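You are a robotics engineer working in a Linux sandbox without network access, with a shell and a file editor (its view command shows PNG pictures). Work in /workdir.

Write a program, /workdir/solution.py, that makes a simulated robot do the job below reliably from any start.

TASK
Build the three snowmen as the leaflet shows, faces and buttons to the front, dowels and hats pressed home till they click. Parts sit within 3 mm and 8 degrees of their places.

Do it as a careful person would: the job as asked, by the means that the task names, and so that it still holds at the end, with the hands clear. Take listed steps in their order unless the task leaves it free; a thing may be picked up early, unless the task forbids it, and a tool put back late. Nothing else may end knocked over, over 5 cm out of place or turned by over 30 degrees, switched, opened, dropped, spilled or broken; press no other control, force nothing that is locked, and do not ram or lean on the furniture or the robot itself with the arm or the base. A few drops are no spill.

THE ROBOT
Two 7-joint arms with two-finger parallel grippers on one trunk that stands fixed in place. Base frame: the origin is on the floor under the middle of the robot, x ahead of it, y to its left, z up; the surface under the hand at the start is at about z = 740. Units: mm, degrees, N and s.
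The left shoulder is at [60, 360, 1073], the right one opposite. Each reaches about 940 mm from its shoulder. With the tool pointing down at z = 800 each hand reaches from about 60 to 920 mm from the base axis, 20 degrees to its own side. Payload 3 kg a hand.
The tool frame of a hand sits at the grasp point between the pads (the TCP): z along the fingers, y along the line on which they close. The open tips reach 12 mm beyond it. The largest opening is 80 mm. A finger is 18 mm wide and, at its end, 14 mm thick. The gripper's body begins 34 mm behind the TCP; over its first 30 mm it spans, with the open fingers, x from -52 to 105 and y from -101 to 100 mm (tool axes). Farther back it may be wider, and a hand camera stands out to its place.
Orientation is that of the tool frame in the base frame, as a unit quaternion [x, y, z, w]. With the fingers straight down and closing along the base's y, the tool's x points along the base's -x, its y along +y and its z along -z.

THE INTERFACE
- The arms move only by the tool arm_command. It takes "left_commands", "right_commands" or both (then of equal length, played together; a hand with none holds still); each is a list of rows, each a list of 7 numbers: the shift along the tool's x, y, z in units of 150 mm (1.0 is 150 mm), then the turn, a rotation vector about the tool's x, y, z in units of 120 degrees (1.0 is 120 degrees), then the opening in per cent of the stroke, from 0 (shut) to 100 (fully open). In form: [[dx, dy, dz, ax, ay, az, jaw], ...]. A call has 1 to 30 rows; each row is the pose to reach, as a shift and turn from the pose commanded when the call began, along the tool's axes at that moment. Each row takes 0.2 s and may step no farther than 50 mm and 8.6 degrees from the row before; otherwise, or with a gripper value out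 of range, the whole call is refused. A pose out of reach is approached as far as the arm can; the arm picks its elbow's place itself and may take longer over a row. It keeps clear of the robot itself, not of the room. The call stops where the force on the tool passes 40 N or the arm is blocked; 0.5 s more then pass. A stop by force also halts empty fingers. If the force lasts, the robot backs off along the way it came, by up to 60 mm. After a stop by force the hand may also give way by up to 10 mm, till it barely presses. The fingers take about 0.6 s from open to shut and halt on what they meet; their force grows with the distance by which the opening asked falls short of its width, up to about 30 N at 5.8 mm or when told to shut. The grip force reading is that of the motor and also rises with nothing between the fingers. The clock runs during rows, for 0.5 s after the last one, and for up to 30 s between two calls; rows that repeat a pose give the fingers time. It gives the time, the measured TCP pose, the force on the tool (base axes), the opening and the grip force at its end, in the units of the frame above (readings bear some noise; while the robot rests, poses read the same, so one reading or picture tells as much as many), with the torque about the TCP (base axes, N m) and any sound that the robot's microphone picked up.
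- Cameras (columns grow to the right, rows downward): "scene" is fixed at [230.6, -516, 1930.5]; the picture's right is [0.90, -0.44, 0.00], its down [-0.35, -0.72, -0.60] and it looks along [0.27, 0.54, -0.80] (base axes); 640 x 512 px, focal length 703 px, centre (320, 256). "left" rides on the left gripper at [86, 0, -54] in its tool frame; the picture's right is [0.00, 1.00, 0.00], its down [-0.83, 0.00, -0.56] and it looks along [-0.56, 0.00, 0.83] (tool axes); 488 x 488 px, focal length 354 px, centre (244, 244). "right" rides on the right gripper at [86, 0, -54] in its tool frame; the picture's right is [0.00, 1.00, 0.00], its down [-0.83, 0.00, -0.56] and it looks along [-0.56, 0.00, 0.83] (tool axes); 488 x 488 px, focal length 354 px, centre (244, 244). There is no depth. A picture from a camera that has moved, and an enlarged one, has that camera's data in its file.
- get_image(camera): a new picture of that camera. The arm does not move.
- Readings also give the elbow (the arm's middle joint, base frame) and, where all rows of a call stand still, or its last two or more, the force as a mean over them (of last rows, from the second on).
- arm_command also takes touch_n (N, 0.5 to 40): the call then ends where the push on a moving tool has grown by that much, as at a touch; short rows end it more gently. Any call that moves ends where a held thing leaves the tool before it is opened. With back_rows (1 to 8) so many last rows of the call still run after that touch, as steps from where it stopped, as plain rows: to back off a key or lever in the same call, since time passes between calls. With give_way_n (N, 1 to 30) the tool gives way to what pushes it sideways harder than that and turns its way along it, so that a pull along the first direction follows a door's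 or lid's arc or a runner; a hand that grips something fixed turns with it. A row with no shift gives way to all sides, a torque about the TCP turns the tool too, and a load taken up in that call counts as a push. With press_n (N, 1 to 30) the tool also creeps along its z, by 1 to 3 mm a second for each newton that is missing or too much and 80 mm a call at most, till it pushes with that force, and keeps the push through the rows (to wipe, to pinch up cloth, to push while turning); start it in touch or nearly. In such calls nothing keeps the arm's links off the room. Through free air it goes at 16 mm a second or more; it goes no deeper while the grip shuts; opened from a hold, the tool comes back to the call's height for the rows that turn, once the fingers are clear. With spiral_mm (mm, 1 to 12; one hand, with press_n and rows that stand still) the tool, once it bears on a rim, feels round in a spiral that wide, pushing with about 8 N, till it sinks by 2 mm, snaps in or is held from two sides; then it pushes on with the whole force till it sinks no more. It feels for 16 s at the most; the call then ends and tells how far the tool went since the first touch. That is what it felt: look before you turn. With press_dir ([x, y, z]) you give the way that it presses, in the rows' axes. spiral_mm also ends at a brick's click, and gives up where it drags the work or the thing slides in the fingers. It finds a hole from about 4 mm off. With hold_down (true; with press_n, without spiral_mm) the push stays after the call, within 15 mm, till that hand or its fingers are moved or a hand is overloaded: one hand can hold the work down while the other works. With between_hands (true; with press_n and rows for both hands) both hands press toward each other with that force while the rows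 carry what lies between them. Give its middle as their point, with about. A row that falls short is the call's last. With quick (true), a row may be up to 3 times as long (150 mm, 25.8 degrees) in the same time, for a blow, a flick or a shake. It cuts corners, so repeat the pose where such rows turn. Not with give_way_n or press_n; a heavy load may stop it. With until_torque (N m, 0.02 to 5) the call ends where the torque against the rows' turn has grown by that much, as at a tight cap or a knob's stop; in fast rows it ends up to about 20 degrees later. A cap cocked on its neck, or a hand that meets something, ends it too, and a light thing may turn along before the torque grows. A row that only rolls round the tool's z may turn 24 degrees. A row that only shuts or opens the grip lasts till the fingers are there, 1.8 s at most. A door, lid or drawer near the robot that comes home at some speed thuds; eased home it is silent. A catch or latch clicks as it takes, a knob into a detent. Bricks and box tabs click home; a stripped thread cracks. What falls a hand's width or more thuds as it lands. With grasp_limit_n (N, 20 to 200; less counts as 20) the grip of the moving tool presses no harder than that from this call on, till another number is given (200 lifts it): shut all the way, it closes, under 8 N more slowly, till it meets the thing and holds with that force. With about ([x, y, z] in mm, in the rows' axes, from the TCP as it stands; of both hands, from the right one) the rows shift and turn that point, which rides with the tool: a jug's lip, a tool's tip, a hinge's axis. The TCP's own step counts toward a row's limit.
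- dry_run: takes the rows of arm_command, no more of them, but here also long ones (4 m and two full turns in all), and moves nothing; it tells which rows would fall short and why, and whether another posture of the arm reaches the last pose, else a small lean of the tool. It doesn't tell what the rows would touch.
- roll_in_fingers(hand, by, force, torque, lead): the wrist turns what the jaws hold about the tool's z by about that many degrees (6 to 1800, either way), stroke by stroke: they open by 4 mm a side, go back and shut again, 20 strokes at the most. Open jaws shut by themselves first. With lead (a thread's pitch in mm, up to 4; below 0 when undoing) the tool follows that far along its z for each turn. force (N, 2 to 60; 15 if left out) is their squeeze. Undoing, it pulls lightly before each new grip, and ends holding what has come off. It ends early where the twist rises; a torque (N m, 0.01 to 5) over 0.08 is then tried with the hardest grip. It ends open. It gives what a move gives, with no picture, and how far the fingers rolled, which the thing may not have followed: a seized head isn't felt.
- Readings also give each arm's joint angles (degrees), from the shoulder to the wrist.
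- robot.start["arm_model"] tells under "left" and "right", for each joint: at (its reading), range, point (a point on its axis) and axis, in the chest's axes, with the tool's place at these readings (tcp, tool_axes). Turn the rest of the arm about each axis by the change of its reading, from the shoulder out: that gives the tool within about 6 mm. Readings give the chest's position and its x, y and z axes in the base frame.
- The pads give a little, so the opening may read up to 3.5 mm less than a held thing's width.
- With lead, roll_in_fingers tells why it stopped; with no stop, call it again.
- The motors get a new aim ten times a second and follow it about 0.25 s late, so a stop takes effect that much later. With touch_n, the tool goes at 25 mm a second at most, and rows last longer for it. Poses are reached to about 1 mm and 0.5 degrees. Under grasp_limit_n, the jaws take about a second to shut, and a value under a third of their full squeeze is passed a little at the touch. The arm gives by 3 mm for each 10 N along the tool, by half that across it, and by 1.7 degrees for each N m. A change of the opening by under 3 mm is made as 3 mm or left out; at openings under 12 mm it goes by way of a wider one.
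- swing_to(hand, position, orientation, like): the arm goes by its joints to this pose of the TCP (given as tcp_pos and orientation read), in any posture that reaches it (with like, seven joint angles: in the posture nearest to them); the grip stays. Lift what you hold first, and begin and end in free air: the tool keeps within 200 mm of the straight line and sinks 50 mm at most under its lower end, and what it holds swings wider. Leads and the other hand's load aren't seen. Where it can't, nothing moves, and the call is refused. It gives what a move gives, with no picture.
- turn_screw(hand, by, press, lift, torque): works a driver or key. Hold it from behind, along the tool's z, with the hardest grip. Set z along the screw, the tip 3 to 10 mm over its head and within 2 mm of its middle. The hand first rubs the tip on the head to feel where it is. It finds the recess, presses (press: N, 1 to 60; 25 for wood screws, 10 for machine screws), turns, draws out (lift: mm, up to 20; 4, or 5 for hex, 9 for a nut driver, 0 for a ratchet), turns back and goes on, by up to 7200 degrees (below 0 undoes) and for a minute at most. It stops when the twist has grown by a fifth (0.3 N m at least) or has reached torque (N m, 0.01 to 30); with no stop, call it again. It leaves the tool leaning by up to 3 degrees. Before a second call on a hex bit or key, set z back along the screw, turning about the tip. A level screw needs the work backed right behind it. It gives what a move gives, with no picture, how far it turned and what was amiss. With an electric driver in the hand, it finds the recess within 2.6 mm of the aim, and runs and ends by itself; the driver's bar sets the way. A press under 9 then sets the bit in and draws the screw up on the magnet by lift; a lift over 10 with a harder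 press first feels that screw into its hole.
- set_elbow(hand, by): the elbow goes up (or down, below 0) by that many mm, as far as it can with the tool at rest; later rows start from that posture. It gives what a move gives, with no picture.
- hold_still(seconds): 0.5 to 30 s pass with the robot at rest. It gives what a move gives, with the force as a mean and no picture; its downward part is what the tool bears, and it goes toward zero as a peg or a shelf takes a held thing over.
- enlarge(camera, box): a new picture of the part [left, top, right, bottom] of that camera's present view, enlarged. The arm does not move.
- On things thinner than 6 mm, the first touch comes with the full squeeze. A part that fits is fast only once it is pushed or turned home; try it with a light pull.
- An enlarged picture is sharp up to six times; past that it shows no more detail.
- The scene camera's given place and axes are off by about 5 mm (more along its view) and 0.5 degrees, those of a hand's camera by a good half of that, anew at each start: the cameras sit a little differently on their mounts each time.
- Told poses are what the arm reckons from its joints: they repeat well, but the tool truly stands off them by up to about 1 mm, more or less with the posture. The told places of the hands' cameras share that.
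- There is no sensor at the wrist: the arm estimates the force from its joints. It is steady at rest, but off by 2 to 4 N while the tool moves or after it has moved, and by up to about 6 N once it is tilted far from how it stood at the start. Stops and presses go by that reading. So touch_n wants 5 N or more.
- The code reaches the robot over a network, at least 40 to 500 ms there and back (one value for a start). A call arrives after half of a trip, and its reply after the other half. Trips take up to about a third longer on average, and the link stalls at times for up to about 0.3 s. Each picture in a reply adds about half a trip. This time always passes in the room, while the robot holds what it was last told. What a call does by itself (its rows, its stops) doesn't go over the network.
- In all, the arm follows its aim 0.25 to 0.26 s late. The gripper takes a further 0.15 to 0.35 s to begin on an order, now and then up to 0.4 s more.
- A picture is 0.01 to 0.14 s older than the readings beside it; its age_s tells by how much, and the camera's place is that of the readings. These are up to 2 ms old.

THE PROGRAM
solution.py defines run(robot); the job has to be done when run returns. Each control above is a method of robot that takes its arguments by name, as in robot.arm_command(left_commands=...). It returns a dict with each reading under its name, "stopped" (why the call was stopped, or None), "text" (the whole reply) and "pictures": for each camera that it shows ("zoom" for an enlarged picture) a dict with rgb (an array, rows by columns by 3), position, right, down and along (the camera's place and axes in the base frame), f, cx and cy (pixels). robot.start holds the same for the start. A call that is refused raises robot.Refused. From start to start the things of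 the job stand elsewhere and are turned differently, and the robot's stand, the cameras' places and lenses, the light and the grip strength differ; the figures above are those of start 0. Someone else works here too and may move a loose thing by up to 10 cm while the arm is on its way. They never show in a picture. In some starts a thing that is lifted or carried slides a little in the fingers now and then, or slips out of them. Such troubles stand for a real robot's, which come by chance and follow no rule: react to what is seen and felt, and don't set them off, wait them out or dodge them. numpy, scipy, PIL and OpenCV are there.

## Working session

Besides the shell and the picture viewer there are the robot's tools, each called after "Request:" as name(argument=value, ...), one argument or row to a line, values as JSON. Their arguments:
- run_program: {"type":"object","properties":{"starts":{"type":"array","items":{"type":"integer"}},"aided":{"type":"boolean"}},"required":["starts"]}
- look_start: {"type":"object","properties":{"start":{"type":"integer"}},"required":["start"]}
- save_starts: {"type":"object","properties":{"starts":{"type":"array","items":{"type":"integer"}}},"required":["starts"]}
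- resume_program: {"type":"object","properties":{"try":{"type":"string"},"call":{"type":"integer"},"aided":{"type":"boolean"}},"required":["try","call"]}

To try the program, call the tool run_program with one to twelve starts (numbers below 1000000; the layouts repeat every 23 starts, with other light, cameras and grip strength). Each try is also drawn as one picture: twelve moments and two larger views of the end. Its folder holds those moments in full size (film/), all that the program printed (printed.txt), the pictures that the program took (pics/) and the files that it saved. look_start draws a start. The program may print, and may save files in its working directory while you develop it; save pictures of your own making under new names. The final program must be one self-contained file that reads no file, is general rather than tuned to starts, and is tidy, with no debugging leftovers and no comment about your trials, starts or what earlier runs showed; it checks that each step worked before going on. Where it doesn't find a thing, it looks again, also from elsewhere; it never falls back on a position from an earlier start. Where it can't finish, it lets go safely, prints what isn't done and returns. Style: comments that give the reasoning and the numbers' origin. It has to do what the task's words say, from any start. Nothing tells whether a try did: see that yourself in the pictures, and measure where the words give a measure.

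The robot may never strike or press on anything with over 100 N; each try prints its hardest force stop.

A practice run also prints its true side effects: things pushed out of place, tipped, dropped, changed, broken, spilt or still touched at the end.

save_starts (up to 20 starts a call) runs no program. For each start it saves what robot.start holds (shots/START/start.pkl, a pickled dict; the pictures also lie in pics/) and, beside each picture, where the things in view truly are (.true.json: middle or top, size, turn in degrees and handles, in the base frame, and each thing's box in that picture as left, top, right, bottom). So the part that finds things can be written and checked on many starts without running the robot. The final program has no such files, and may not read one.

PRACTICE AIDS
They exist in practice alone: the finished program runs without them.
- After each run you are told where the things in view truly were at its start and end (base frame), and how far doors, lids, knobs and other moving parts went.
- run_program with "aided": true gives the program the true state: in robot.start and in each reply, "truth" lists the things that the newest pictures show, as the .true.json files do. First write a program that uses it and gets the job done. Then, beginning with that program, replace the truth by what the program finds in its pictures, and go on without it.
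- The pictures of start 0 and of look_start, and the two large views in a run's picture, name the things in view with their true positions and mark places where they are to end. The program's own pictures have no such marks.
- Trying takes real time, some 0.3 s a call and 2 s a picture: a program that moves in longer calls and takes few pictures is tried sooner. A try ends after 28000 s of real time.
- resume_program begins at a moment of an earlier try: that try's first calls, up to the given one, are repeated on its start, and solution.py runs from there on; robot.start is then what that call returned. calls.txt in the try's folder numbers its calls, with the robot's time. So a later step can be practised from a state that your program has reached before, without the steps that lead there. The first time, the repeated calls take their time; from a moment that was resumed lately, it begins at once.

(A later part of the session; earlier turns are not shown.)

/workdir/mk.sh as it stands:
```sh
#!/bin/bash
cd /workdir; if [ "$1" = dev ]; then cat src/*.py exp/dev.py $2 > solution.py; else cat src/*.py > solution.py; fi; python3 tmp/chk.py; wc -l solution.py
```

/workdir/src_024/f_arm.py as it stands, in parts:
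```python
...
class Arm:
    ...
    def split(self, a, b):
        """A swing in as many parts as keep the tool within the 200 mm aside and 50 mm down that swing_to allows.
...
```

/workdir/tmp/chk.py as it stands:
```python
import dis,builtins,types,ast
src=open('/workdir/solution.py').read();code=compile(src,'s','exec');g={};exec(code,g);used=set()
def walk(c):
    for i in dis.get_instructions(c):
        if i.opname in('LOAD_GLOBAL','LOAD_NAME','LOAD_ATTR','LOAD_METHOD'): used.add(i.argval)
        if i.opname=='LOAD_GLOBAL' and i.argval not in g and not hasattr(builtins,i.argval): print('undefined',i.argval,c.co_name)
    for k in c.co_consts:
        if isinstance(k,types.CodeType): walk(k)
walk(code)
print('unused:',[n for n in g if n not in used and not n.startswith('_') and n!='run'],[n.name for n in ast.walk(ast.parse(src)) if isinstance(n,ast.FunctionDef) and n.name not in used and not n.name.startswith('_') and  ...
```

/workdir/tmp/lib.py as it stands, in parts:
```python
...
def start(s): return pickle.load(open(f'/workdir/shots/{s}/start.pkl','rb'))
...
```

```bash
cd /workdir; python3 - <<'EOF'
import os
run='034_start1057'
L=[l.split() for l in open('runs/%s/calls.txt'%run)]
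t=[0]+[float(l[1]) for l in L]
fs=sorted((f[:-4] for f in os.listdir('runs/%s/pics'%run) if f.endswith('.png')),key=lambda f:int(f.split('_')[0]))
fs=[f for f in fs if not f.startswith('000')]
pc=[l[0] for l in L if l[3] in('enlarge','get_image')]
m=dict(zip(pc,fs))
print(' '.join('%s:%s(%.1f)'%(l[0],m.get(l[0],l[3][:1]),t[i+1]-t[i]) for i,l in enumerate(L) if 128<i+1<=581))
EOF
```

```text
129:s(1.9) 130:s(1.2) 131:s(1.3) 132:158_left(0.1) 133:a(1.4) 134:a(2.7) 135:a(1.8) 136:a(0.9) 137:s(1.6) 138:s(1.5) 139:s(1.4) 140:s(1.4) 141:s(1.8) 142:s(1.4) 143:170_left(0.1) 144:a(1.9) 145:a(4.2) 146:a(5.8) 147:a(1.3) 148:a(2.4) 149:s(1.6) 150:s(1.4) 151:s(1.6) 152:181_zoom(0.1) 153:s(2.3) 154:s(1.8) 155:185_zoom(0.1) 156:s(4.3) 157:s(1.3) 158:s(1.4) 159:189_left(0.1) 160:a(1.6) 161:a(2.8) 162:a(1.7) 163:a(1.0) 164:s(2.9) 165:s(1.6) 166:197_left(0.1) 167:a(1.2) 168:a(3.2) 169:a(1.0) 170:a(1.4) 171:s(1.3) 172:s(1.2) 173:s(1.2) 174:s(1.6) 175:207_zoom(0.1) 176:s(3.2) 177:209_left(0.1) 178:a(1.6) 179:a(2.8) 180:a(1.7) 181:a(1.0) 182:s(1.5) 183:s(1.4) 184:217_left(0.1) 185:a(1.1) 186:a(5.2) 187:a(5.2) 188:a(1.4) 189:a(2.4) 190:s(1.5) 191:s(1.3) 192:s(1.3) 193:s(1.4) 194:s(1.0) 195:229_zoom(0.0) 196:s(2.6) 197:s(2.2) 198:s(1.9) 199:234_zoom(0.1) 200:s(3.2) 201:s(1.5) 202:s(1.5) 203:238_left(0.0) 204:s(2.6) 205:s(1.6) 206:s(1.5) 207:s(1.0) 208:243_zoom(0.1) 209:s(2.1) 210:s(2.1) 211:s(2.9) 212:248_zoom(0.1) 213:s(3.3) 214:250_zoom(0.1) 215:s(3.1) 216:s(1.3) 217:s(1.4) 218:s(1.4) 219:255_left(0.1) 220:a(1.6) 221:a(2.8) 222:a(1.7) 223:a(1.0) 224:s(1.9) 225:s(1.7) 226:s(1.3) 227:s(1.4) 228:s(1.3) 229:s(1.3) 230:267_left(0.1) 231:a(1.1) 232:a(6.4) 233:a(4.7) 234:a(1.2) 235:a(2.6) 236:s(2.2) 237:s(1.4) 238:s(1.3) 239:s(2.1) 240:278_zoom(0.1) 241:s(2.5) 242:s(2.1) 243:282_zoom(0.1) 244:s(2.6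) 245:s(1.3) 246:s(1.3) 247:s(1.7) 248:287_zoom(0.1) 249:s(4.1) 250:s(1.6) 251:290_left(0.1) 252:a(1.6) 253:a(2.8) 254:a(1.7) 255:a(1.0) 256:s(2.1) 257:s(1.6) 258:s(1.5) 259:s(1.6) 260:300_left(0.1) 261:a(1.2) 262:a(3.1) 263:a(1.0) 264:a(1.8) 265:s(1.8) 266:s(1.6) 267:s(1.6) 268:s(1.6) 269:309_zoom(0.1) 270:s(2.1) 271:s(1.8) 272:s(1.3) 273:s(1.3) 274:315_zoom(0.1) 275:s(3.2) 276:s(2.3) 277:s(1.4) 278:s(1.3) 279:320_left(0.1) 280:a(1.6) 281:a(2.8) 282:a(1.7) 283:a(1.2) 284:s(1.7) 285:s(1.6) 286:s(1.1) 287:s(1.3) 288:s(1.2) 289:s(1.1) 290:s(1.7) 291:s(1.7) 292:s(1.6) 293:s(1.5) 294:336_left(0.1) 295:a(1.1) 296:a(3.4) 297:a(4.0) 298:a(1.0) 299:a(2.0) 300:s(3.2) 301:s(1.6) 302:s(1.5) 303:346_zoom(0.1) 304:s(1.3) 305:s(1.4) 306:349_zoom(0.1) 307:s(13.6) 308:s(1.9) 309:s(2.0) 310:353_left(0.1) 311:a(1.8) 312:a(2.8) 313:a(1.7) 314:a(1.1) 315:s(2.5) 316:s(1.7) 317:s(1.3) 318:362_left(0.1) 319:a(1.2) 320:a(3.0) 321:a(1.1) 322:a(1.5) 323:a(1.9) 324:s(1.6) 325:s(1.2) 326:370_zoom(0.1) 327:s(2.4) 328:s(1.7) 329:s(1.3) 330:s(1.3) 331:376_zoom(0.1) 332:s(5.1) 333:s(1.8) 334:s(1.8) 335:380_left(0.1) 336:a(1.6) 337:a(2.7) 338:a(1.7) 339:a(1.0) 340:s(2.0) 341:s(1.3) 342:s(1.3) 343:s(1.1) 344:s(1.3) 345:390_left(0.1) 346:a(1.2) 347:a(2.8) 348:a(1.4) 349:a(1.6) 350:s(1.6) 351:s(1.3) 352:398_zoom(0.1) 353:s(2.3) 354:s(1.8) 355:401_zoom(0.1) 356:s(2.8) 357:s(1.4) 358:404_left(0.1) 359:a(1.5) 360:a(2.8) 361:a(1.7) 362:a(1.0) 363:s(2.7) 364:s(1.4) 365:411_left(0.1) 366:a(1.9) 367:a(5.2) 368:a(3.7) 369:a(0.8) 370:a(1.2) 371:a(2.0) 372:s(1.2) 373:s(1.1) 374:s(1.5) 375:s(1.4) 376:423_zoom(0.1) 377:s(2.1) 378:s(1.1) 379:426_zoom(0.0) 380:s(3.5) 381:s(1.5) 382:429_zoom(0.1) 383:s(1.7) 384:431_zoom(0.1) 385:s(2.3) 386:s(1.6) 387:s(1.5) 388:s(1.6) 389:436_zoom(0.1) 390:s(4.1) 391:s(1.3) 392:s(1.2) 393:441_left(0.1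) 394:a(1.7) 395:a(2.8) 396:a(1.4) 397:a(1.0) 398:s(1.9) 399:s(1.5) 400:s(1.5) 401:s(1.5) 402:s(1.5) 403:s(1.1) 404:452_left(0.1) 405:a(1.1) 406:a(6.4) 407:a(1.7) 408:a(2.4) 409:a(1.0) 410:a(1.4) 411:a(2.2) 412:s(2.0) 413:s(1.9) 414:463_zoom(0.1) 415:s(1.9) 416:465_zoom(0.1) 417:s(1.5) 418:s(1.7) 419:468_left(0.1) 420:s(1.5) 421:s(1.9) 422:s(1.9) 423:472_left(0.1) 424:s(4.1) 425:s(1.4) 426:s(1.3) 427:476_left(0.1) 428:a(1.5) 429:a(2.8) 430:a(1.2) 431:a(1.3) 432:a(1.7) 433:a(0.8) 434:a(1.2) 435:a(0.8) 436:a(1.2) 437:a(1.3) 438:a(1.6) 439:a(1.3) 440:a(1.2) 441:a(0.8) 442:a(1.0) 443:s(1.8) 444:494_left(0.1) 445:a(1.1) 446:a(3.4) 447:497_left(0.1) 448:a(2.3) 449:a(1.2) 450:a(1.8) 451:s(1.8) 452:s(1.7) 453:503_zoom(0.1) 454:s(1.2) 455:s(1.3) 456:506_zoom(0.1) 457:s(2.2) 458:s(0.8) 459:509_left(0.1) 460:s(1.6) 461:s(1.6) 462:s(1.8) 463:513_left(0.1) 464:s(4.3) 465:s(2.0) 466:s(1.6) 467:518_left(0.1) 468:a(1.6) 469:a(2.8) 470:a(1.1) 471:a(1.5) 472:a(1.5) 473:a(1.3) 474:a(1.3) 475:a(1.6) 476:a(0.9) 477:a(1.1) 478:a(1.5) 479:a(1.0) 480:s(2.7) 481:s(1.0) 482:533_left(0.1) 483:a(1.2) 484:a(5.2) 485:536_left(0.1) 486:a(4.1) 487:a(1.2) 488:a(2.0) 489:s(1.4) 490:s(1.4) 491:543_zoom(0.1) 492:s(1.7) 493:545_zoom(0.1) 494:s(2.0) 495:s(0.9) 496:548_left(0.1) 497:s(1.6) 498:s(1.5) 499:s(2.1) 500:552_left(0.1) 501:s(5.0) 502:s(1.6) 503:555_left(0.1) 504:a(1.7) 505:a(2.8) 506:a(1.0) 507:a(1.6) 508:a(0.8) 509:a(1.2) 510:a(1.2) 511:a(0.8) 512:a(1.5) 513:s(1.7) 514:566_left(0.0) 515:a(1.2) 516:a(6.4) 517:570_left(0.1) 518:a(2.1) 519:a(1.4) 520:a(2.0) 521:s(2.0) 522:575_zoom(0.1) 523:s(1.3) 524:s(1.3) 525:s(1.4) 526:579_zoom(0.0) 527:s(2.9) 528:581_left(0.2) 529:a(1.5) 530:a(2.8) 531:a(1.7) 532:a(1.0) 533:s(2.5) 534:587_left(0.1) 535:a(1.0) 536:a(3.4) 537:a(2.0) 538:a(1.4) 539:a(1.6) 540:s(1.5)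 541:594_zoom(0.1) 542:s(2.3) 543:s(1.5) 544:s(1.5) 545:598_left(0.1) 546:a(1.5) 547:a(2.8) 548:a(1.9) 549:a(1.0) 550:s(2.0) 551:s(1.3) 552:606_left(0.1) 553:a(1.1) 554:a(4.5) 555:a(1.3) 556:a(1.0) 557:s(1.1) 558:612_left(0.1) 559:a(1.1) 560:a(4.2) 561:a(1.3) 562:a(0.8) 563:s(1.1) 564:618_left(0.1) 565:a(1.1) 566:a(4.1) 567:a(1.4) 568:a(0.8) 569:h(1.6) 570:s(2.3) 571:s(1.6) 572:626_left(0.1) 573:a(1.1) 574:a(3.2) 575:a(1.1) 576:a(1.8) 577:s(1.7) 578:633_zoom(0.1) 579:s(3.0) 580:s(1.6) 581:636_left(0.0)
```

```bash
cd /workdir/runs/034_start1057/pics; python3 /workdir/tmp/grid.py /workdir/tmp/g.png 4 598_left.png 606_left.png 612_left.png 618_left.png 626_left.png 633_zoom.png 636_left.png 643_left.png; cd /workdir; grep -l "force stops [1-9]" runs/*/printed.txt | head; cat src/g_plan.py | sed -n 1,150p
```

```text
# ---------------------------------------------------------------- choosing a grasp

# Where on the pads (tool x, y, z) a part may be held: their middle, or nearer the tips to keep those off the table.
PAD_SPOTS = np.array([(0, 0, 3), (0, 0, 6), (-3.5, 0, 6.5), (3.5, 0, 6.5), (0, 0, 8.5), (-5, 0, 9), (5, 0, 9),
                      (-6, 0, 9.8), (6, 0, 9.8)])
TALLEST_TIP = BASE_TOP - SOCKET_DEPTH + max(DOWEL_LENGTH.values())
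HOVER = 55.0        # from this high over a part on the table the open fingers clear all beads
ASIDE = 32.0        # a held part this far beside its destination leaves the camera a free view of it


class Holds(namedtuple('Holds', 'p R toll')):
    """Poses of a part in the tool frame, and a toll for each. All tolls and costs are reckoned in seconds."""

    def take(self, rows):
        return Holds(self.p[rows], self.R[rows], self.toll[rows])


def holds_on(thing, level, height, width, cramped):
    """Ways to close the fingers on a part at that height; for a bead, those from above it in orientation `level`.

    In a cramped place it may also be taken with the very tips, and a bead with the hand leaning farther to its side.
    """
    shape = thing.shape
    if shape.is_bead:
        pitches, rolls, spots = (-36, -24, -12, 0, 12, 24, 33, 39, 45, 51, 57), (0, -9, 9), PAD_SPOTS[:4]
        if cramped:
            pitches, rolls, spots = pitches + (-33, -30, -27, -18, 48, 54, 61), (0, -7, 7, -14, 14), PAD_SPOTS[1:]
        R = np.swapaxes(hand_axes(*grid(np.arange(5, 360, 10), pitches, rolls)), 1, 2) @ level
        R = R[np.abs(R[:, 1, 2]) < 0.72]           # not on the flat ends
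    else:
        R, spots = turn(Y, np.arange(0, 360, 6)), PAD_SPOTS
        if cramped and shape.kind != 'dowel':
            spots = np.vstack([spots, [(x, 0, z) for x in (-6, -3, 0, 3, 6) for z in (12, 14.5)]])
    spot, i = grid(range(len(spots)), range(len(R)))
    p, R = spots[spot] - height * R[i, :, 2], R[i]
    toll = np.sum((spots[spot] - PAD_SPOTS[0]) ** 2, axis=1) / 12 + abs(height) / 10
    if shape.is_bead and thing.oriented:
        # A pad that closes on a button would push the bead askew. So would one that closes on an edge
        # between its twelve facets, which lie round its waist at 15, 45, ... degrees from the face.
        edgewise = np.abs(np.degrees(np.arctan2(R[:, 1, 1], R[:, 1, 0])) % 30 - 15)
        toll += 0.6 * edgewise + 15 * np.abs(R[:, 1, 2]).clip(0, 0.2)
        toll += 4 * (np.abs(R[:, 1] @ unit([place for _, place in shape.marks]).T).max(axis=1) > 0.92)
    # What stands out beyond the pads, a nose or a brim, has to pass the fingers, and a dowel's end the palm.
    balls = carried(shape.balls if thing.oriented else shape.balls[:1], p, R)
    proud = np.abs(balls[..., 1]) + balls[..., 3] > width / 2 + 0.5
    room = np.min([box.distance(balls[..., :3]) for box in fingers(width)], axis=0) - balls[..., 3]
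    palm = HAND[0].distance(balls[..., :3]) - balls[..., 3]
    return Holds(p, R, toll).take(~(proud & (room < 1.5) | (palm < 0.5)).any(axis=1))


def awkwardness(R):
    """A toll for the tool's lean; inf where the camera or the hand's side would be lower than the fingers."""
    up = R[..., 2, :]
    pitch, roll = np.degrees(np.arctan2(up[..., 0], -up[..., 2])), np.abs(90 - angle(up, Y))
    return np.where((pitch > -39) & (pitch < 67) & (roll < 22), ((pitch - 8) / 35) ** 2 + roll / 10, np.inf)


def tightness(room):
    """A toll for a clearance (mm): none from 6 mm on, and above that of a further grasp where it is next to nil."""
    return np.where(room > 0.2, 0.7 * np.maximum(0, 6 - room) ** 2, np.inf)


def rise_from(bench, shape, p):
    """How far a part at p has to rise to be free: on the base, till it is above all dowels."""
    if shape.kind == 'dowel' or min(np.linalg.norm((p - bench.socket(colour))[:2]) for colour in COLOURS) > 8:
        return HOVER
    return max(HOVER, TALLEST_TIP + 14 - p[2] - shape.low)


Choice = namedtuple('Choice', 'cost row p R rise posture')


class Station:
    """Tool poses at one end of a carry: a row for each hold, a column for each pose (p, R) of the part there.

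    The tool comes straight down by `rise`, after a level move of `aside` mm toward its camera's side.
    """

    def __init__(self, arm, holds, p, R, gap, rise=HOVER, aside=0.0, skip=(), toll=0.0):
        self.arm, self.gap, self.rise, self.aside, self.skip = arm, gap, rise, aside, skip
        self.R = R @ np.swapaxes(holds.R, 1, 2)[:, None]
        self.p = p - np.einsum('hvij,hj->hvi', self.R, holds.p)
        self.hope = toll + awkwardness(self.R)
        for height in 0, rise:
            likely = np.isfinite(self.hope)
            self.hope[likely] += np.where(arm.reaches(self.p[likely] + height * Z, self.R[likely]), 0, np.inf)
        likely = np.isfinite(self.hope)
        self.hope[likely] += tightness(arm.bench.hand_room(self.p[likely], self.R[likely], gap, skip))
        self.cost = np.full(self.hope.shape, np.inf)
        self.postures = np.zeros(self.hope.shape + (7,))
        self.solved = np.zeros(self.hope.shape, bool)

    def solve(self, row_toll=0.0, count=120):
        """Works out the arm's postures and the whole way down for the most promising poses not yet solved."""
        rank = np.where(self.solved, np.inf, self.hope + np.reshape(row_toll, (-1, 1)))
        chosen = np.argsort(rank, axis=None)[:min(count, np.isfinite(rank).sum())]
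        at = np.unravel_index(chosen, rank.shape)
        p, R, bench = self.p[at], self.R[at], self.arm.bench
        way = [height * Z for height in np.linspace(0, self.rise, 2 + int(self.rise / 60))[1:]]
        way.append(way[-1] - self.aside * unit(R[:, :, 0] * (1, 1, 0)))
        self.postures[at], seconds = self.arm.postures(p, R, way)
        sweep = [bench.hand_room(p + shift, R, self.gap, self.skip) for shift in [9 * Z, 19 * Z, 32 * Z] + way[:-2]]
        sweep += [bench.hand_room(p + shift, R, WIDEST, self.skip) for shift in way[-2:]]
        self.cost[at] = self.hope[at] + seconds + tightness(np.min(sweep, axis=0)) / 2
        self.solved[at] = True

    def choice(self, row):
        column = self.cost[row].argmin()
        return Choice(self.cost[row, column], row, self.p[row, column], self.R[row, column], self.rise,
                      self.postures[row, column])

    def best(self, row_toll=0.0):
        """The cheapest pose that the arm can take; its cost, which includes the row's toll, is inf if there is none."""
        for _ in range(4):
            self.solve(row_toll)
            total = self.cost.min(axis=1) + row_toll
            if np.isfinite(total.min()):
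                break
        return self.choice(total.argmin())._replace(cost=total.min())


def spins(shape):
    """The turns about its axis that leave a part the same."""
    return turn(Z, [0] if shape.is_bead else np.arange(0, 360, 15))


def where_it_lies(arm, thing, holds, gap):
    R = thing.R if thing.shape.is_bead else hand_level(thing.R[:, 2])
    return Station(arm, holds, thing.p, R @ spins(thing.shape), gap, rise_from(arm.bench, thing.shape, thing.p))


def hand_level(axis):
    """An orientation with that z and a level y, so that fingers along y close level."""
    return turn(Z, np.degrees(np.arctan2(axis[1], axis[0]))) @ turn(Y, angle(axis, Z))


def on_its_seat(arm, thing, holds, gap):
    """On the snowman, from above the dowel's tip."""
    shape = thing.shape
    p, R = arm.bench.seat(shape)
    aside = 0 if shape.kind == 'dowel' else shape.radius + ASIDE
    # A low camera would judge distances badly, and one that looks along a dowel has the fingers before the socket.
    toll = np.maximum(0, -holds.R[:, :1, 2]) * 10
    if shape.kind == 'dowel':
        toll += 6 * (holds.R[:, :1, 2] > 0.68)
    return Station(arm, holds, p, R @ spins(shape), gap, rise_from(arm.bench, shape, p), aside, [thing], toll)
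```

View /workdir/tmp/g.png

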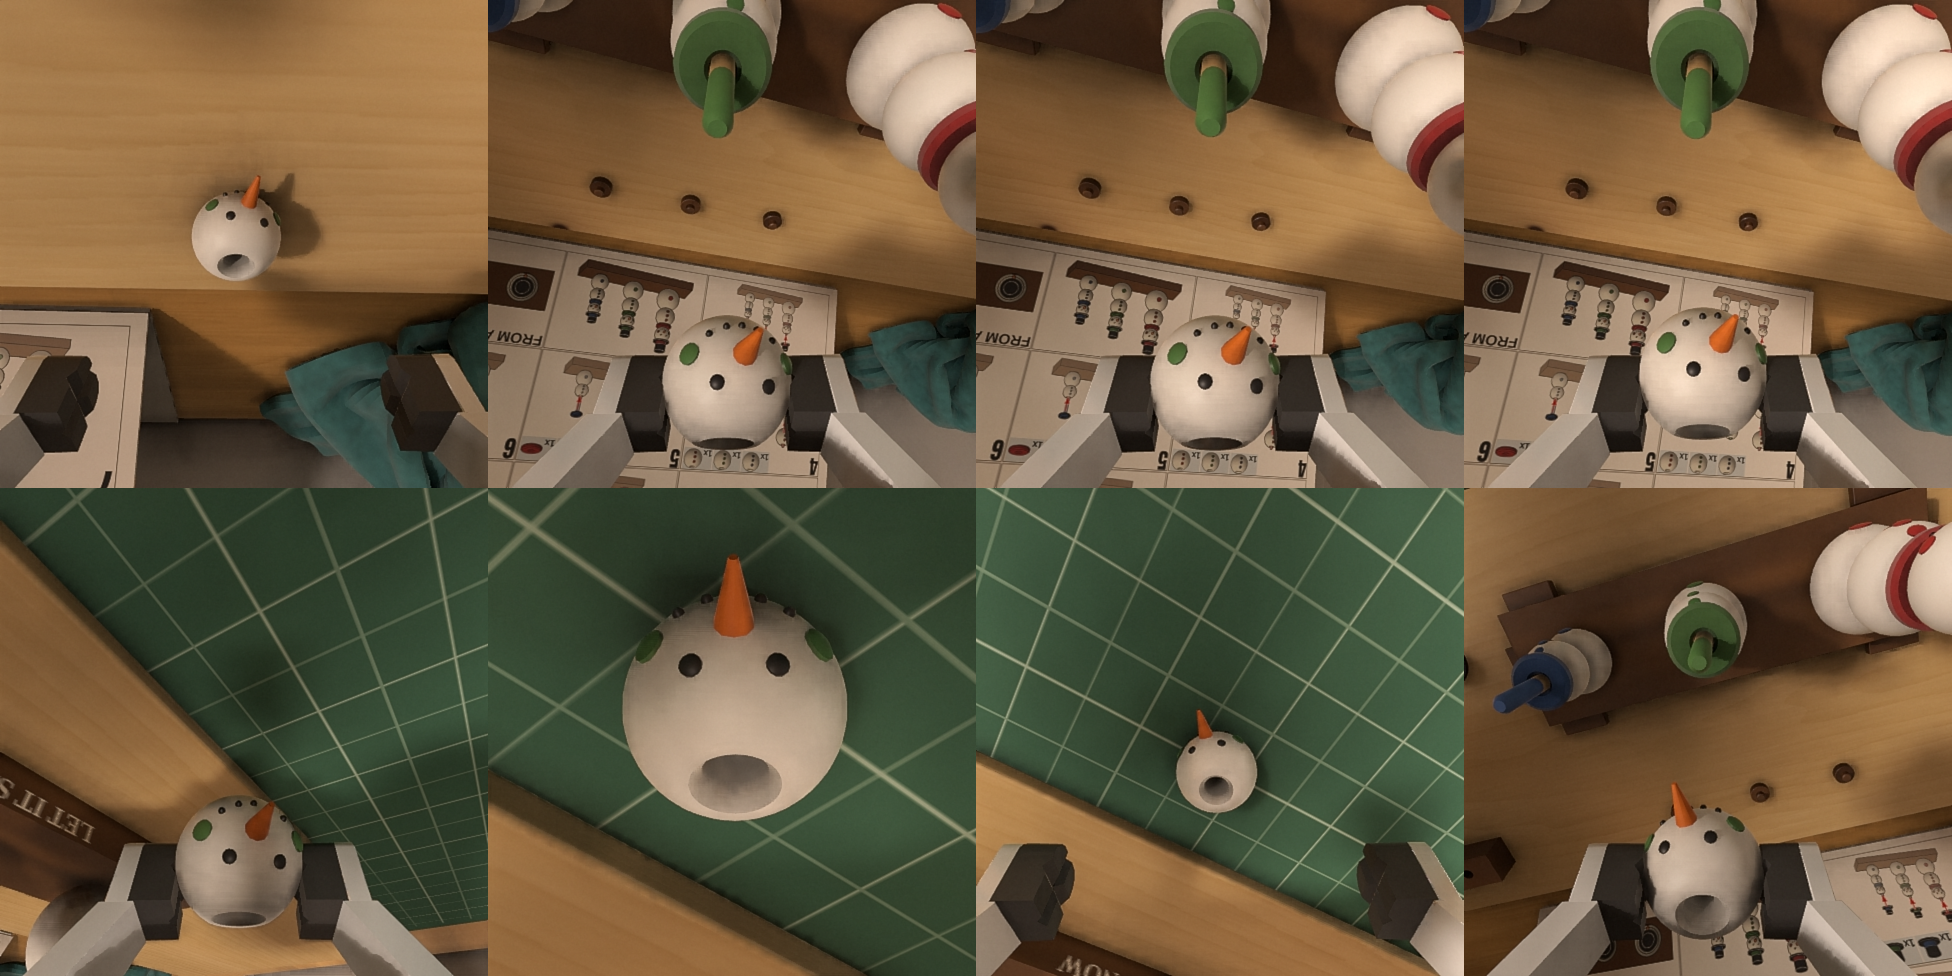

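```bash
cd /workdir; python3 - <<'EOF'
import os
for run in '034_start1057','032_start1057':
    L=[l.split() for l in open('runs/%s/calls.txt'%run)]
    t=[0]+[float(l[1]) for l in L]
    fs=sorted((f[:-4] for f in os.listdir('runs/%s/pics'%run) if f.endswith('.png')),key=lambda f:int(f.split('_')[0]))
    fs=[f for f in fs if not f.startswith('000')]
    pc=[l[0] for l in L if l[3] in('enlarge','get_image')]
    m=dict(zip(pc,fs))
    print(' '.join('%s:%s(%.1f)'%(l[0],m.get(l[0],l[3][:1]),t[i+1]-t[i]) for i,l in enumerate(L) if i+1<=128))
EOF
ls runs/034_start1057/film; grep -h "passed its limit" runs/*/printed.txt | cut -c1-150 | sort | uniq -c | head -20
```

```text
1:s(1.7) 2:s(2.8) 3:003_zoom(0.1) 4:s(1.7) 5:s(1.3) 6:007_zoom(0.1) 7:s(1.7) 8:s(1.6) 9:010_zoom(0.1) 10:s(1.7) 11:s(1.5) 12:014_zoom(0.1) 13:s(1.8) 14:s(1.5) 15:017_left(0.1) 16:s(1.3) 17:s(1.2) 18:021_left(0.1) 19:s(1.7) 20:023_left(0.1) 21:s(2.7) 22:026_left(0.1) 23:s(1.9) 24:028_left(0.1) 25:s(3.7) 26:s(2.2) 27:s(1.4) 28:s(1.3) 29:s(1.4) 30:036_zoom(0.1) 31:s(2.3) 32:s(1.3) 33:039_zoom(0.1) 34:s(3.0) 35:042_zoom(0.1) 36:s(1.9) 37:044_zoom(0.1) 38:s(2.5) 39:046_right(0.1) 40:s(2.5) 41:049_right(0.0) 42:a(1.9) 43:a(2.8) 44:a(1.2) 45:a(1.1) 46:s(2.5) 47:s(2.6) 48:058_right(0.1) 49:a(1.0) 50:060_zoom(0.0) 51:a(0.9) 52:a(2.5) 53:a(0.9) 54:a(3.5) 55:a(0.8) 56:a(1.4) 57:a(2.0) 58:s(1.7) 59:s(1.5) 60:073_right(0.1) 61:s(2.5) 62:075_right(0.3) 63:a(1.9) 64:a(2.7) 65:a(1.2) 66:a(1.0) 67:s(1.4) 68:s(2.1) 69:084_right(0.1) 70:a(1.9) 71:086_zoom(0.1) 72:a(0.8) 73:a(2.4) 74:a(0.8) 75:a(3.4) 76:a(0.8) 77:a(1.4) 78:a(2.0) 79:s(3.1) 80:097_right(0.1) 81:a(2.3) 82:a(2.7) 83:a(1.2) 84:a(1.0) 85:s(1.3) 86:105_right(0.1) 87:a(1.0) 88:107_zoom(0.1) 89:a(0.9) 90:a(2.3) 91:a(0.8) 92:a(3.4) 93:a(0.9) 94:a(1.6) 95:a(1.8) 96:s(2.8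) 97:s(1.8) 98:s(1.7) 99:120_zoom(0.1) 100:s(2.9) 101:122_zoom(0.1) 102:s(1.3) 103:s(1.7) 104:126_zoom(0.1) 105:s(1.7) 106:128_zoom(0.1) 107:s(1.3) 108:130_zoom(0.1) 109:s(3.0) 110:133_left(0.1) 111:a(1.4) 112:a(2.7) 113:a(1.7) 114:a(1.0) 115:s(2.7) 116:s(1.8) 117:s(1.8) 118:s(1.8) 119:143_left(0.1) 120:a(1.2) 121:a(3.2) 122:a(1.0) 123:a(1.8) 124:s(2.4) 125:s(1.4) 126:s(2.0) 127:152_zoom(0.1) 128:s(3.4)
1:s(1.7) 2:s(2.8) 3:003_zoom(0.1) 4:s(1.5) 5:s(1.4) 6:007_zoom(0.1) 7:s(1.6) 8:s(1.7) 9:010_zoom(0.1) 10:s(1.7) 11:s(1.5) 12:014_zoom(0.1) 13:s(2.0) 14:s(1.6) 15:018_left(0.1) 16:s(1.5) 17:020_left(0.1) 18:s(2.1) 19:022_left(0.1) 20:s(1.9) 21:025_left(0.1) 22:s(2.9) 23:s(2.2) 24:s(1.4) 25:s(1.3) 26:s(1.4) 27:032_zoom(0.1) 28:s(2.2) 29:s(1.4) 30:036_zoom(0.1) 31:s(3.0) 32:038_zoom(0.1) 33:s(1.9) 34:041_zoom(0.1) 35:s(2.3) 36:043_right(0.1) 37:s(2.4) 38:045_right(0.1) 39:a(1.8) 40:a(2.8) 41:a(1.2) 42:a(1.0) 43:s(1.9) 44:s(1.8) 45:054_right(0.1) 46:a(1.0) 47:057_zoom(0.1) 48:a(0.9) 49:a(2.4) 50:a(0.9) 51:a(3.6) 52:a(0.9) 53:a(1.1) 54:a(2.0) 55:s(1.8) 56:s(2.1) 57:069_right(0.0) 58:s(3.5) 59:072_right(0.1) 60:a(1.8) 61:a(2.8) 62:a(1.2) 63:a(0.9) 64:s(2.2) 65:s(2.2) 66:081_right(0.1) 67:a(1.2) 68:083_zoom(0.1) 69:a(1.7) 70:a(2.3) 71:a(0.8) 72:a(3.4) 73:a(0.8) 74:a(1.4) 75:a(1.9) 76:s(3.2) 77:094_right(0.2) 78:a(2.2) 79:a(2.8) 80:a(1.2) 81:a(1.0) 82:s(1.3) 83:102_right(0.1) 84:a(1.1) 85:104_zoom(0.1) 86:a(0.9) 87:a(2.4) 88:a(0.8) 89:a(3.1) 90:a(0.8) 91:a(1.8) 92:a(1.8) 93:s(2.7) 94:s(1.9) 95:s(1.7) 96:118_zoom(0.1) 97:s(1.4) 98:s(2.5) 99:121_zoom(0.1) 100:s(1.9) 101:123_zoom(0.1) 102:s(1.6) 103:126_zoom(0.3) 104:s(1.6) 105:128_zoom(0.1) 106:s(3.1) 107:s(1.4) 108:131_left(0.1) 109:a(1.4) 110:a(2.8) 111:a(1.8) 112:a(1.1) 113:s(2.8) 114:s(1.8) 115:s(1.3) 116:s(1.5) 117:s(1.0) 118:143_left(0.1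) 119:a(1.2) 120:a(3.1) 121:a(1.4) 122:a(1.6) 123:s(2.3) 124:s(1.9) 125:s(1.8) 126:s(1.9) 127:s(1.3) 128:s(1.3)
00_0s.png
01_37s.png
02_87s.png
03_127s.png
04_181s.png
05_282s.png
06_394s.png
07_615s.png
08_722s.png
09_844s.png
10_1040s.png
11_1215s.png
      1    >> ['stops so far: 1, the hardest at 40 N', 'stopped in row 1 (right hand): the force on the tool passed its limit at 40 N (the readings are from a
      1 STOP stopped in row 1 (right hand): the force on the tool passed its limit at 40 N (the readings are from after the stop); the commanded pose is now t
      1 STOP stopped in row 2 (left hand): the force on the tool passed its limit at 40 N (the readings are from after the stop); the commanded pose is now th
      3 The blue belly: stopped (left hand): the force on the tool passed its limit at 40 N (the readings are from after the stop); the commanded pose is now 
      3 The green belly: stopped (left hand): the force on the tool passed its limit at 40 N (the readings are from after the stop); the commanded pose is now
```

```bash
cd /workdir; cat > solution.py <<'EOF'
def run(robot):
    print([l for l in robot.start['text'].split('\n') if 'stop' in l])
    print([l for l in robot.hold_still(seconds=0.5)['text'].split('\n') if 'stop' in l])
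EOF
grep -H "passed its limit" runs/*/printed.txt | cut -c1-60
```

```text
runs/006_start1/printed.txt:STOP stopped in row 2 (left hand
runs/007_start0/printed.txt:STOP stopped in row 1 (right han
runs/007_start0/printed.txt:   >> ['stops so far: 1, the har
runs/014_start11/printed.txt:The blue belly: stopped (left h
runs/014_start11/printed.txt:The blue belly: stopped (left h
runs/014_start11/printed.txt:The blue belly: stopped (left h
runs/014_start21/printed.txt:The green belly: stopped (left 
runs/014_start21/printed.txt:The green belly: stopped (left 
runs/032_start1057/printed.txt:The green belly: stopped (lef
```

Request:
resume_program(
  try="034_start1057",
  call=552,
)

```text
start 1057: the program ran to its end; ended at 854 s after 1 calls; force stops 1, the hardest at 40 N; side effects: snow green head is still touched; picture: runs/035_start1057/film.png
truly, at the start (base frame, mm): red buttoned ball middle [756.0, 693.0, 765.0], turned 153.0 degrees; red buttoned belly middle [419.0, 359.0, 760.0], turned -165.0 degrees; red scarf ring middle [745.0, 226.0, 760.0], turned -90.0 degrees; red cheeked head middle [634.0, 684.0, 756.0], turned 2.0 degrees; green buttoned ball middle [592.0, 434.0, 770.0], turned -84.0 degrees; green buttoned belly middle [871.0, 441.0, 757.0], turned 76.0 degrees; green scarf ring middle [745.0, 156.0, 760.0], turned -90.0 degrees; green cheeked head middle [747.0, 451.0, 763.0], turned -104.0 degrees; blue buttoned ball middle [737.0, 368.0, 767.0], turned -147.0 degrees; blue buttoned belly middle [783.0, 543.0, 764.0], turned 128.0 degrees; blue scarf ring middle [745.0, 296.0, 760.0], turned -90.0 degrees; blue cheeked head middle [502.0, 549.0, 761.0], turned 63.0 degrees; red tipped dowel middle [745.0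, -94.0, 830.0], turned -90.0 degrees; red banded hat middle [615.0, -134.0, 762.0], turned -90.0 degrees; green tipped dowel middle [745.0, -154.0, 822.0], turned -90.0 degrees; green banded hat middle [577.0, 26.0, 761.0], turned 105.0 degrees
truly, at the end (base frame, mm): red buttoned ball middle [600.0, 310.0, 794.0], turned -91.0 degrees; red buttoned belly middle [601.0, 310.0, 839.0], turned -90.0 degrees; red scarf ring middle [601.0, 311.0, 863.0], turned -44.0 degrees; red cheeked head middle [594.0, 311.0, 883.0], turned -91.0 degrees; green buttoned ball middle [600.0, 220.0, 790.0], turned -91.0 degrees; green buttoned belly middle [600.0, 219.0, 828.0], turned -90.0 degrees; green scarf ring middle [600.0, 219.0, 850.0], turned -111.0 degrees; green cheeked head middle [636.0, 231.0, 937.0], turned -90.0 degrees; blue buttoned ball middle [600.0, 137.0, 787.0], turned -92.0 degrees; blue buttoned belly middle [599.0, 137.0, 819.0], turned -91.0 degrees; blue scarf ring middle [600.0, 137.0, 837.0], turned -101.0 degrees; blue cheeked head middle [502.0, 549.0, 761.0], turned 63.0 degrees; red banded hat middle [615.0, -134.0, 762.0], turned -90.0 degrees; green tipped dowel middle [600.0, 219.0, 824.0], turned -89.0 degrees; blue banded hat middle [615.0, -59.0, 759.0], turned -90.0 degrees; plinth middle [600.0, 226.0, 759.0], turned -90.0 degrees
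[]
['stops so far: 1, the hardest at 40 N']
```

```bash
cd /workdir; diff -r src src_024 && ./mk.sh && cmp solution.py runs/034_start1057/solution.py && echo same-as-run-034; ls runs | sed 's/.*start//' | sort -n | uniq | tr '\n' ' '; echo
```

```text
unused: [] ['misses', 'clearness', 'fitted']
2324 solution.py
same-as-run-034
0 1 2 3 4 5 7 9 10 11 12 13 15 18 21 22 24 29 30 31 34 35 36 37 38 39 40 44 46 48 49 50 51 53 55 56 60 64 65 66 69 70 71 72 73 74 75 76 77 78 79 80 81 82 83 84 85 86 87 88 89 90 91 92 93 94 96 98 99 100 101 102 103 104 105 106 107 108 109 110 111 112 113 114 115 116 117 118 119 120 121 122 123 124 125 126 127 128 129 130 131 132 133 1007 1019 1021 1024 1034 1039 1041 1050 1057 1090 1100 1115 1117 1131 
```

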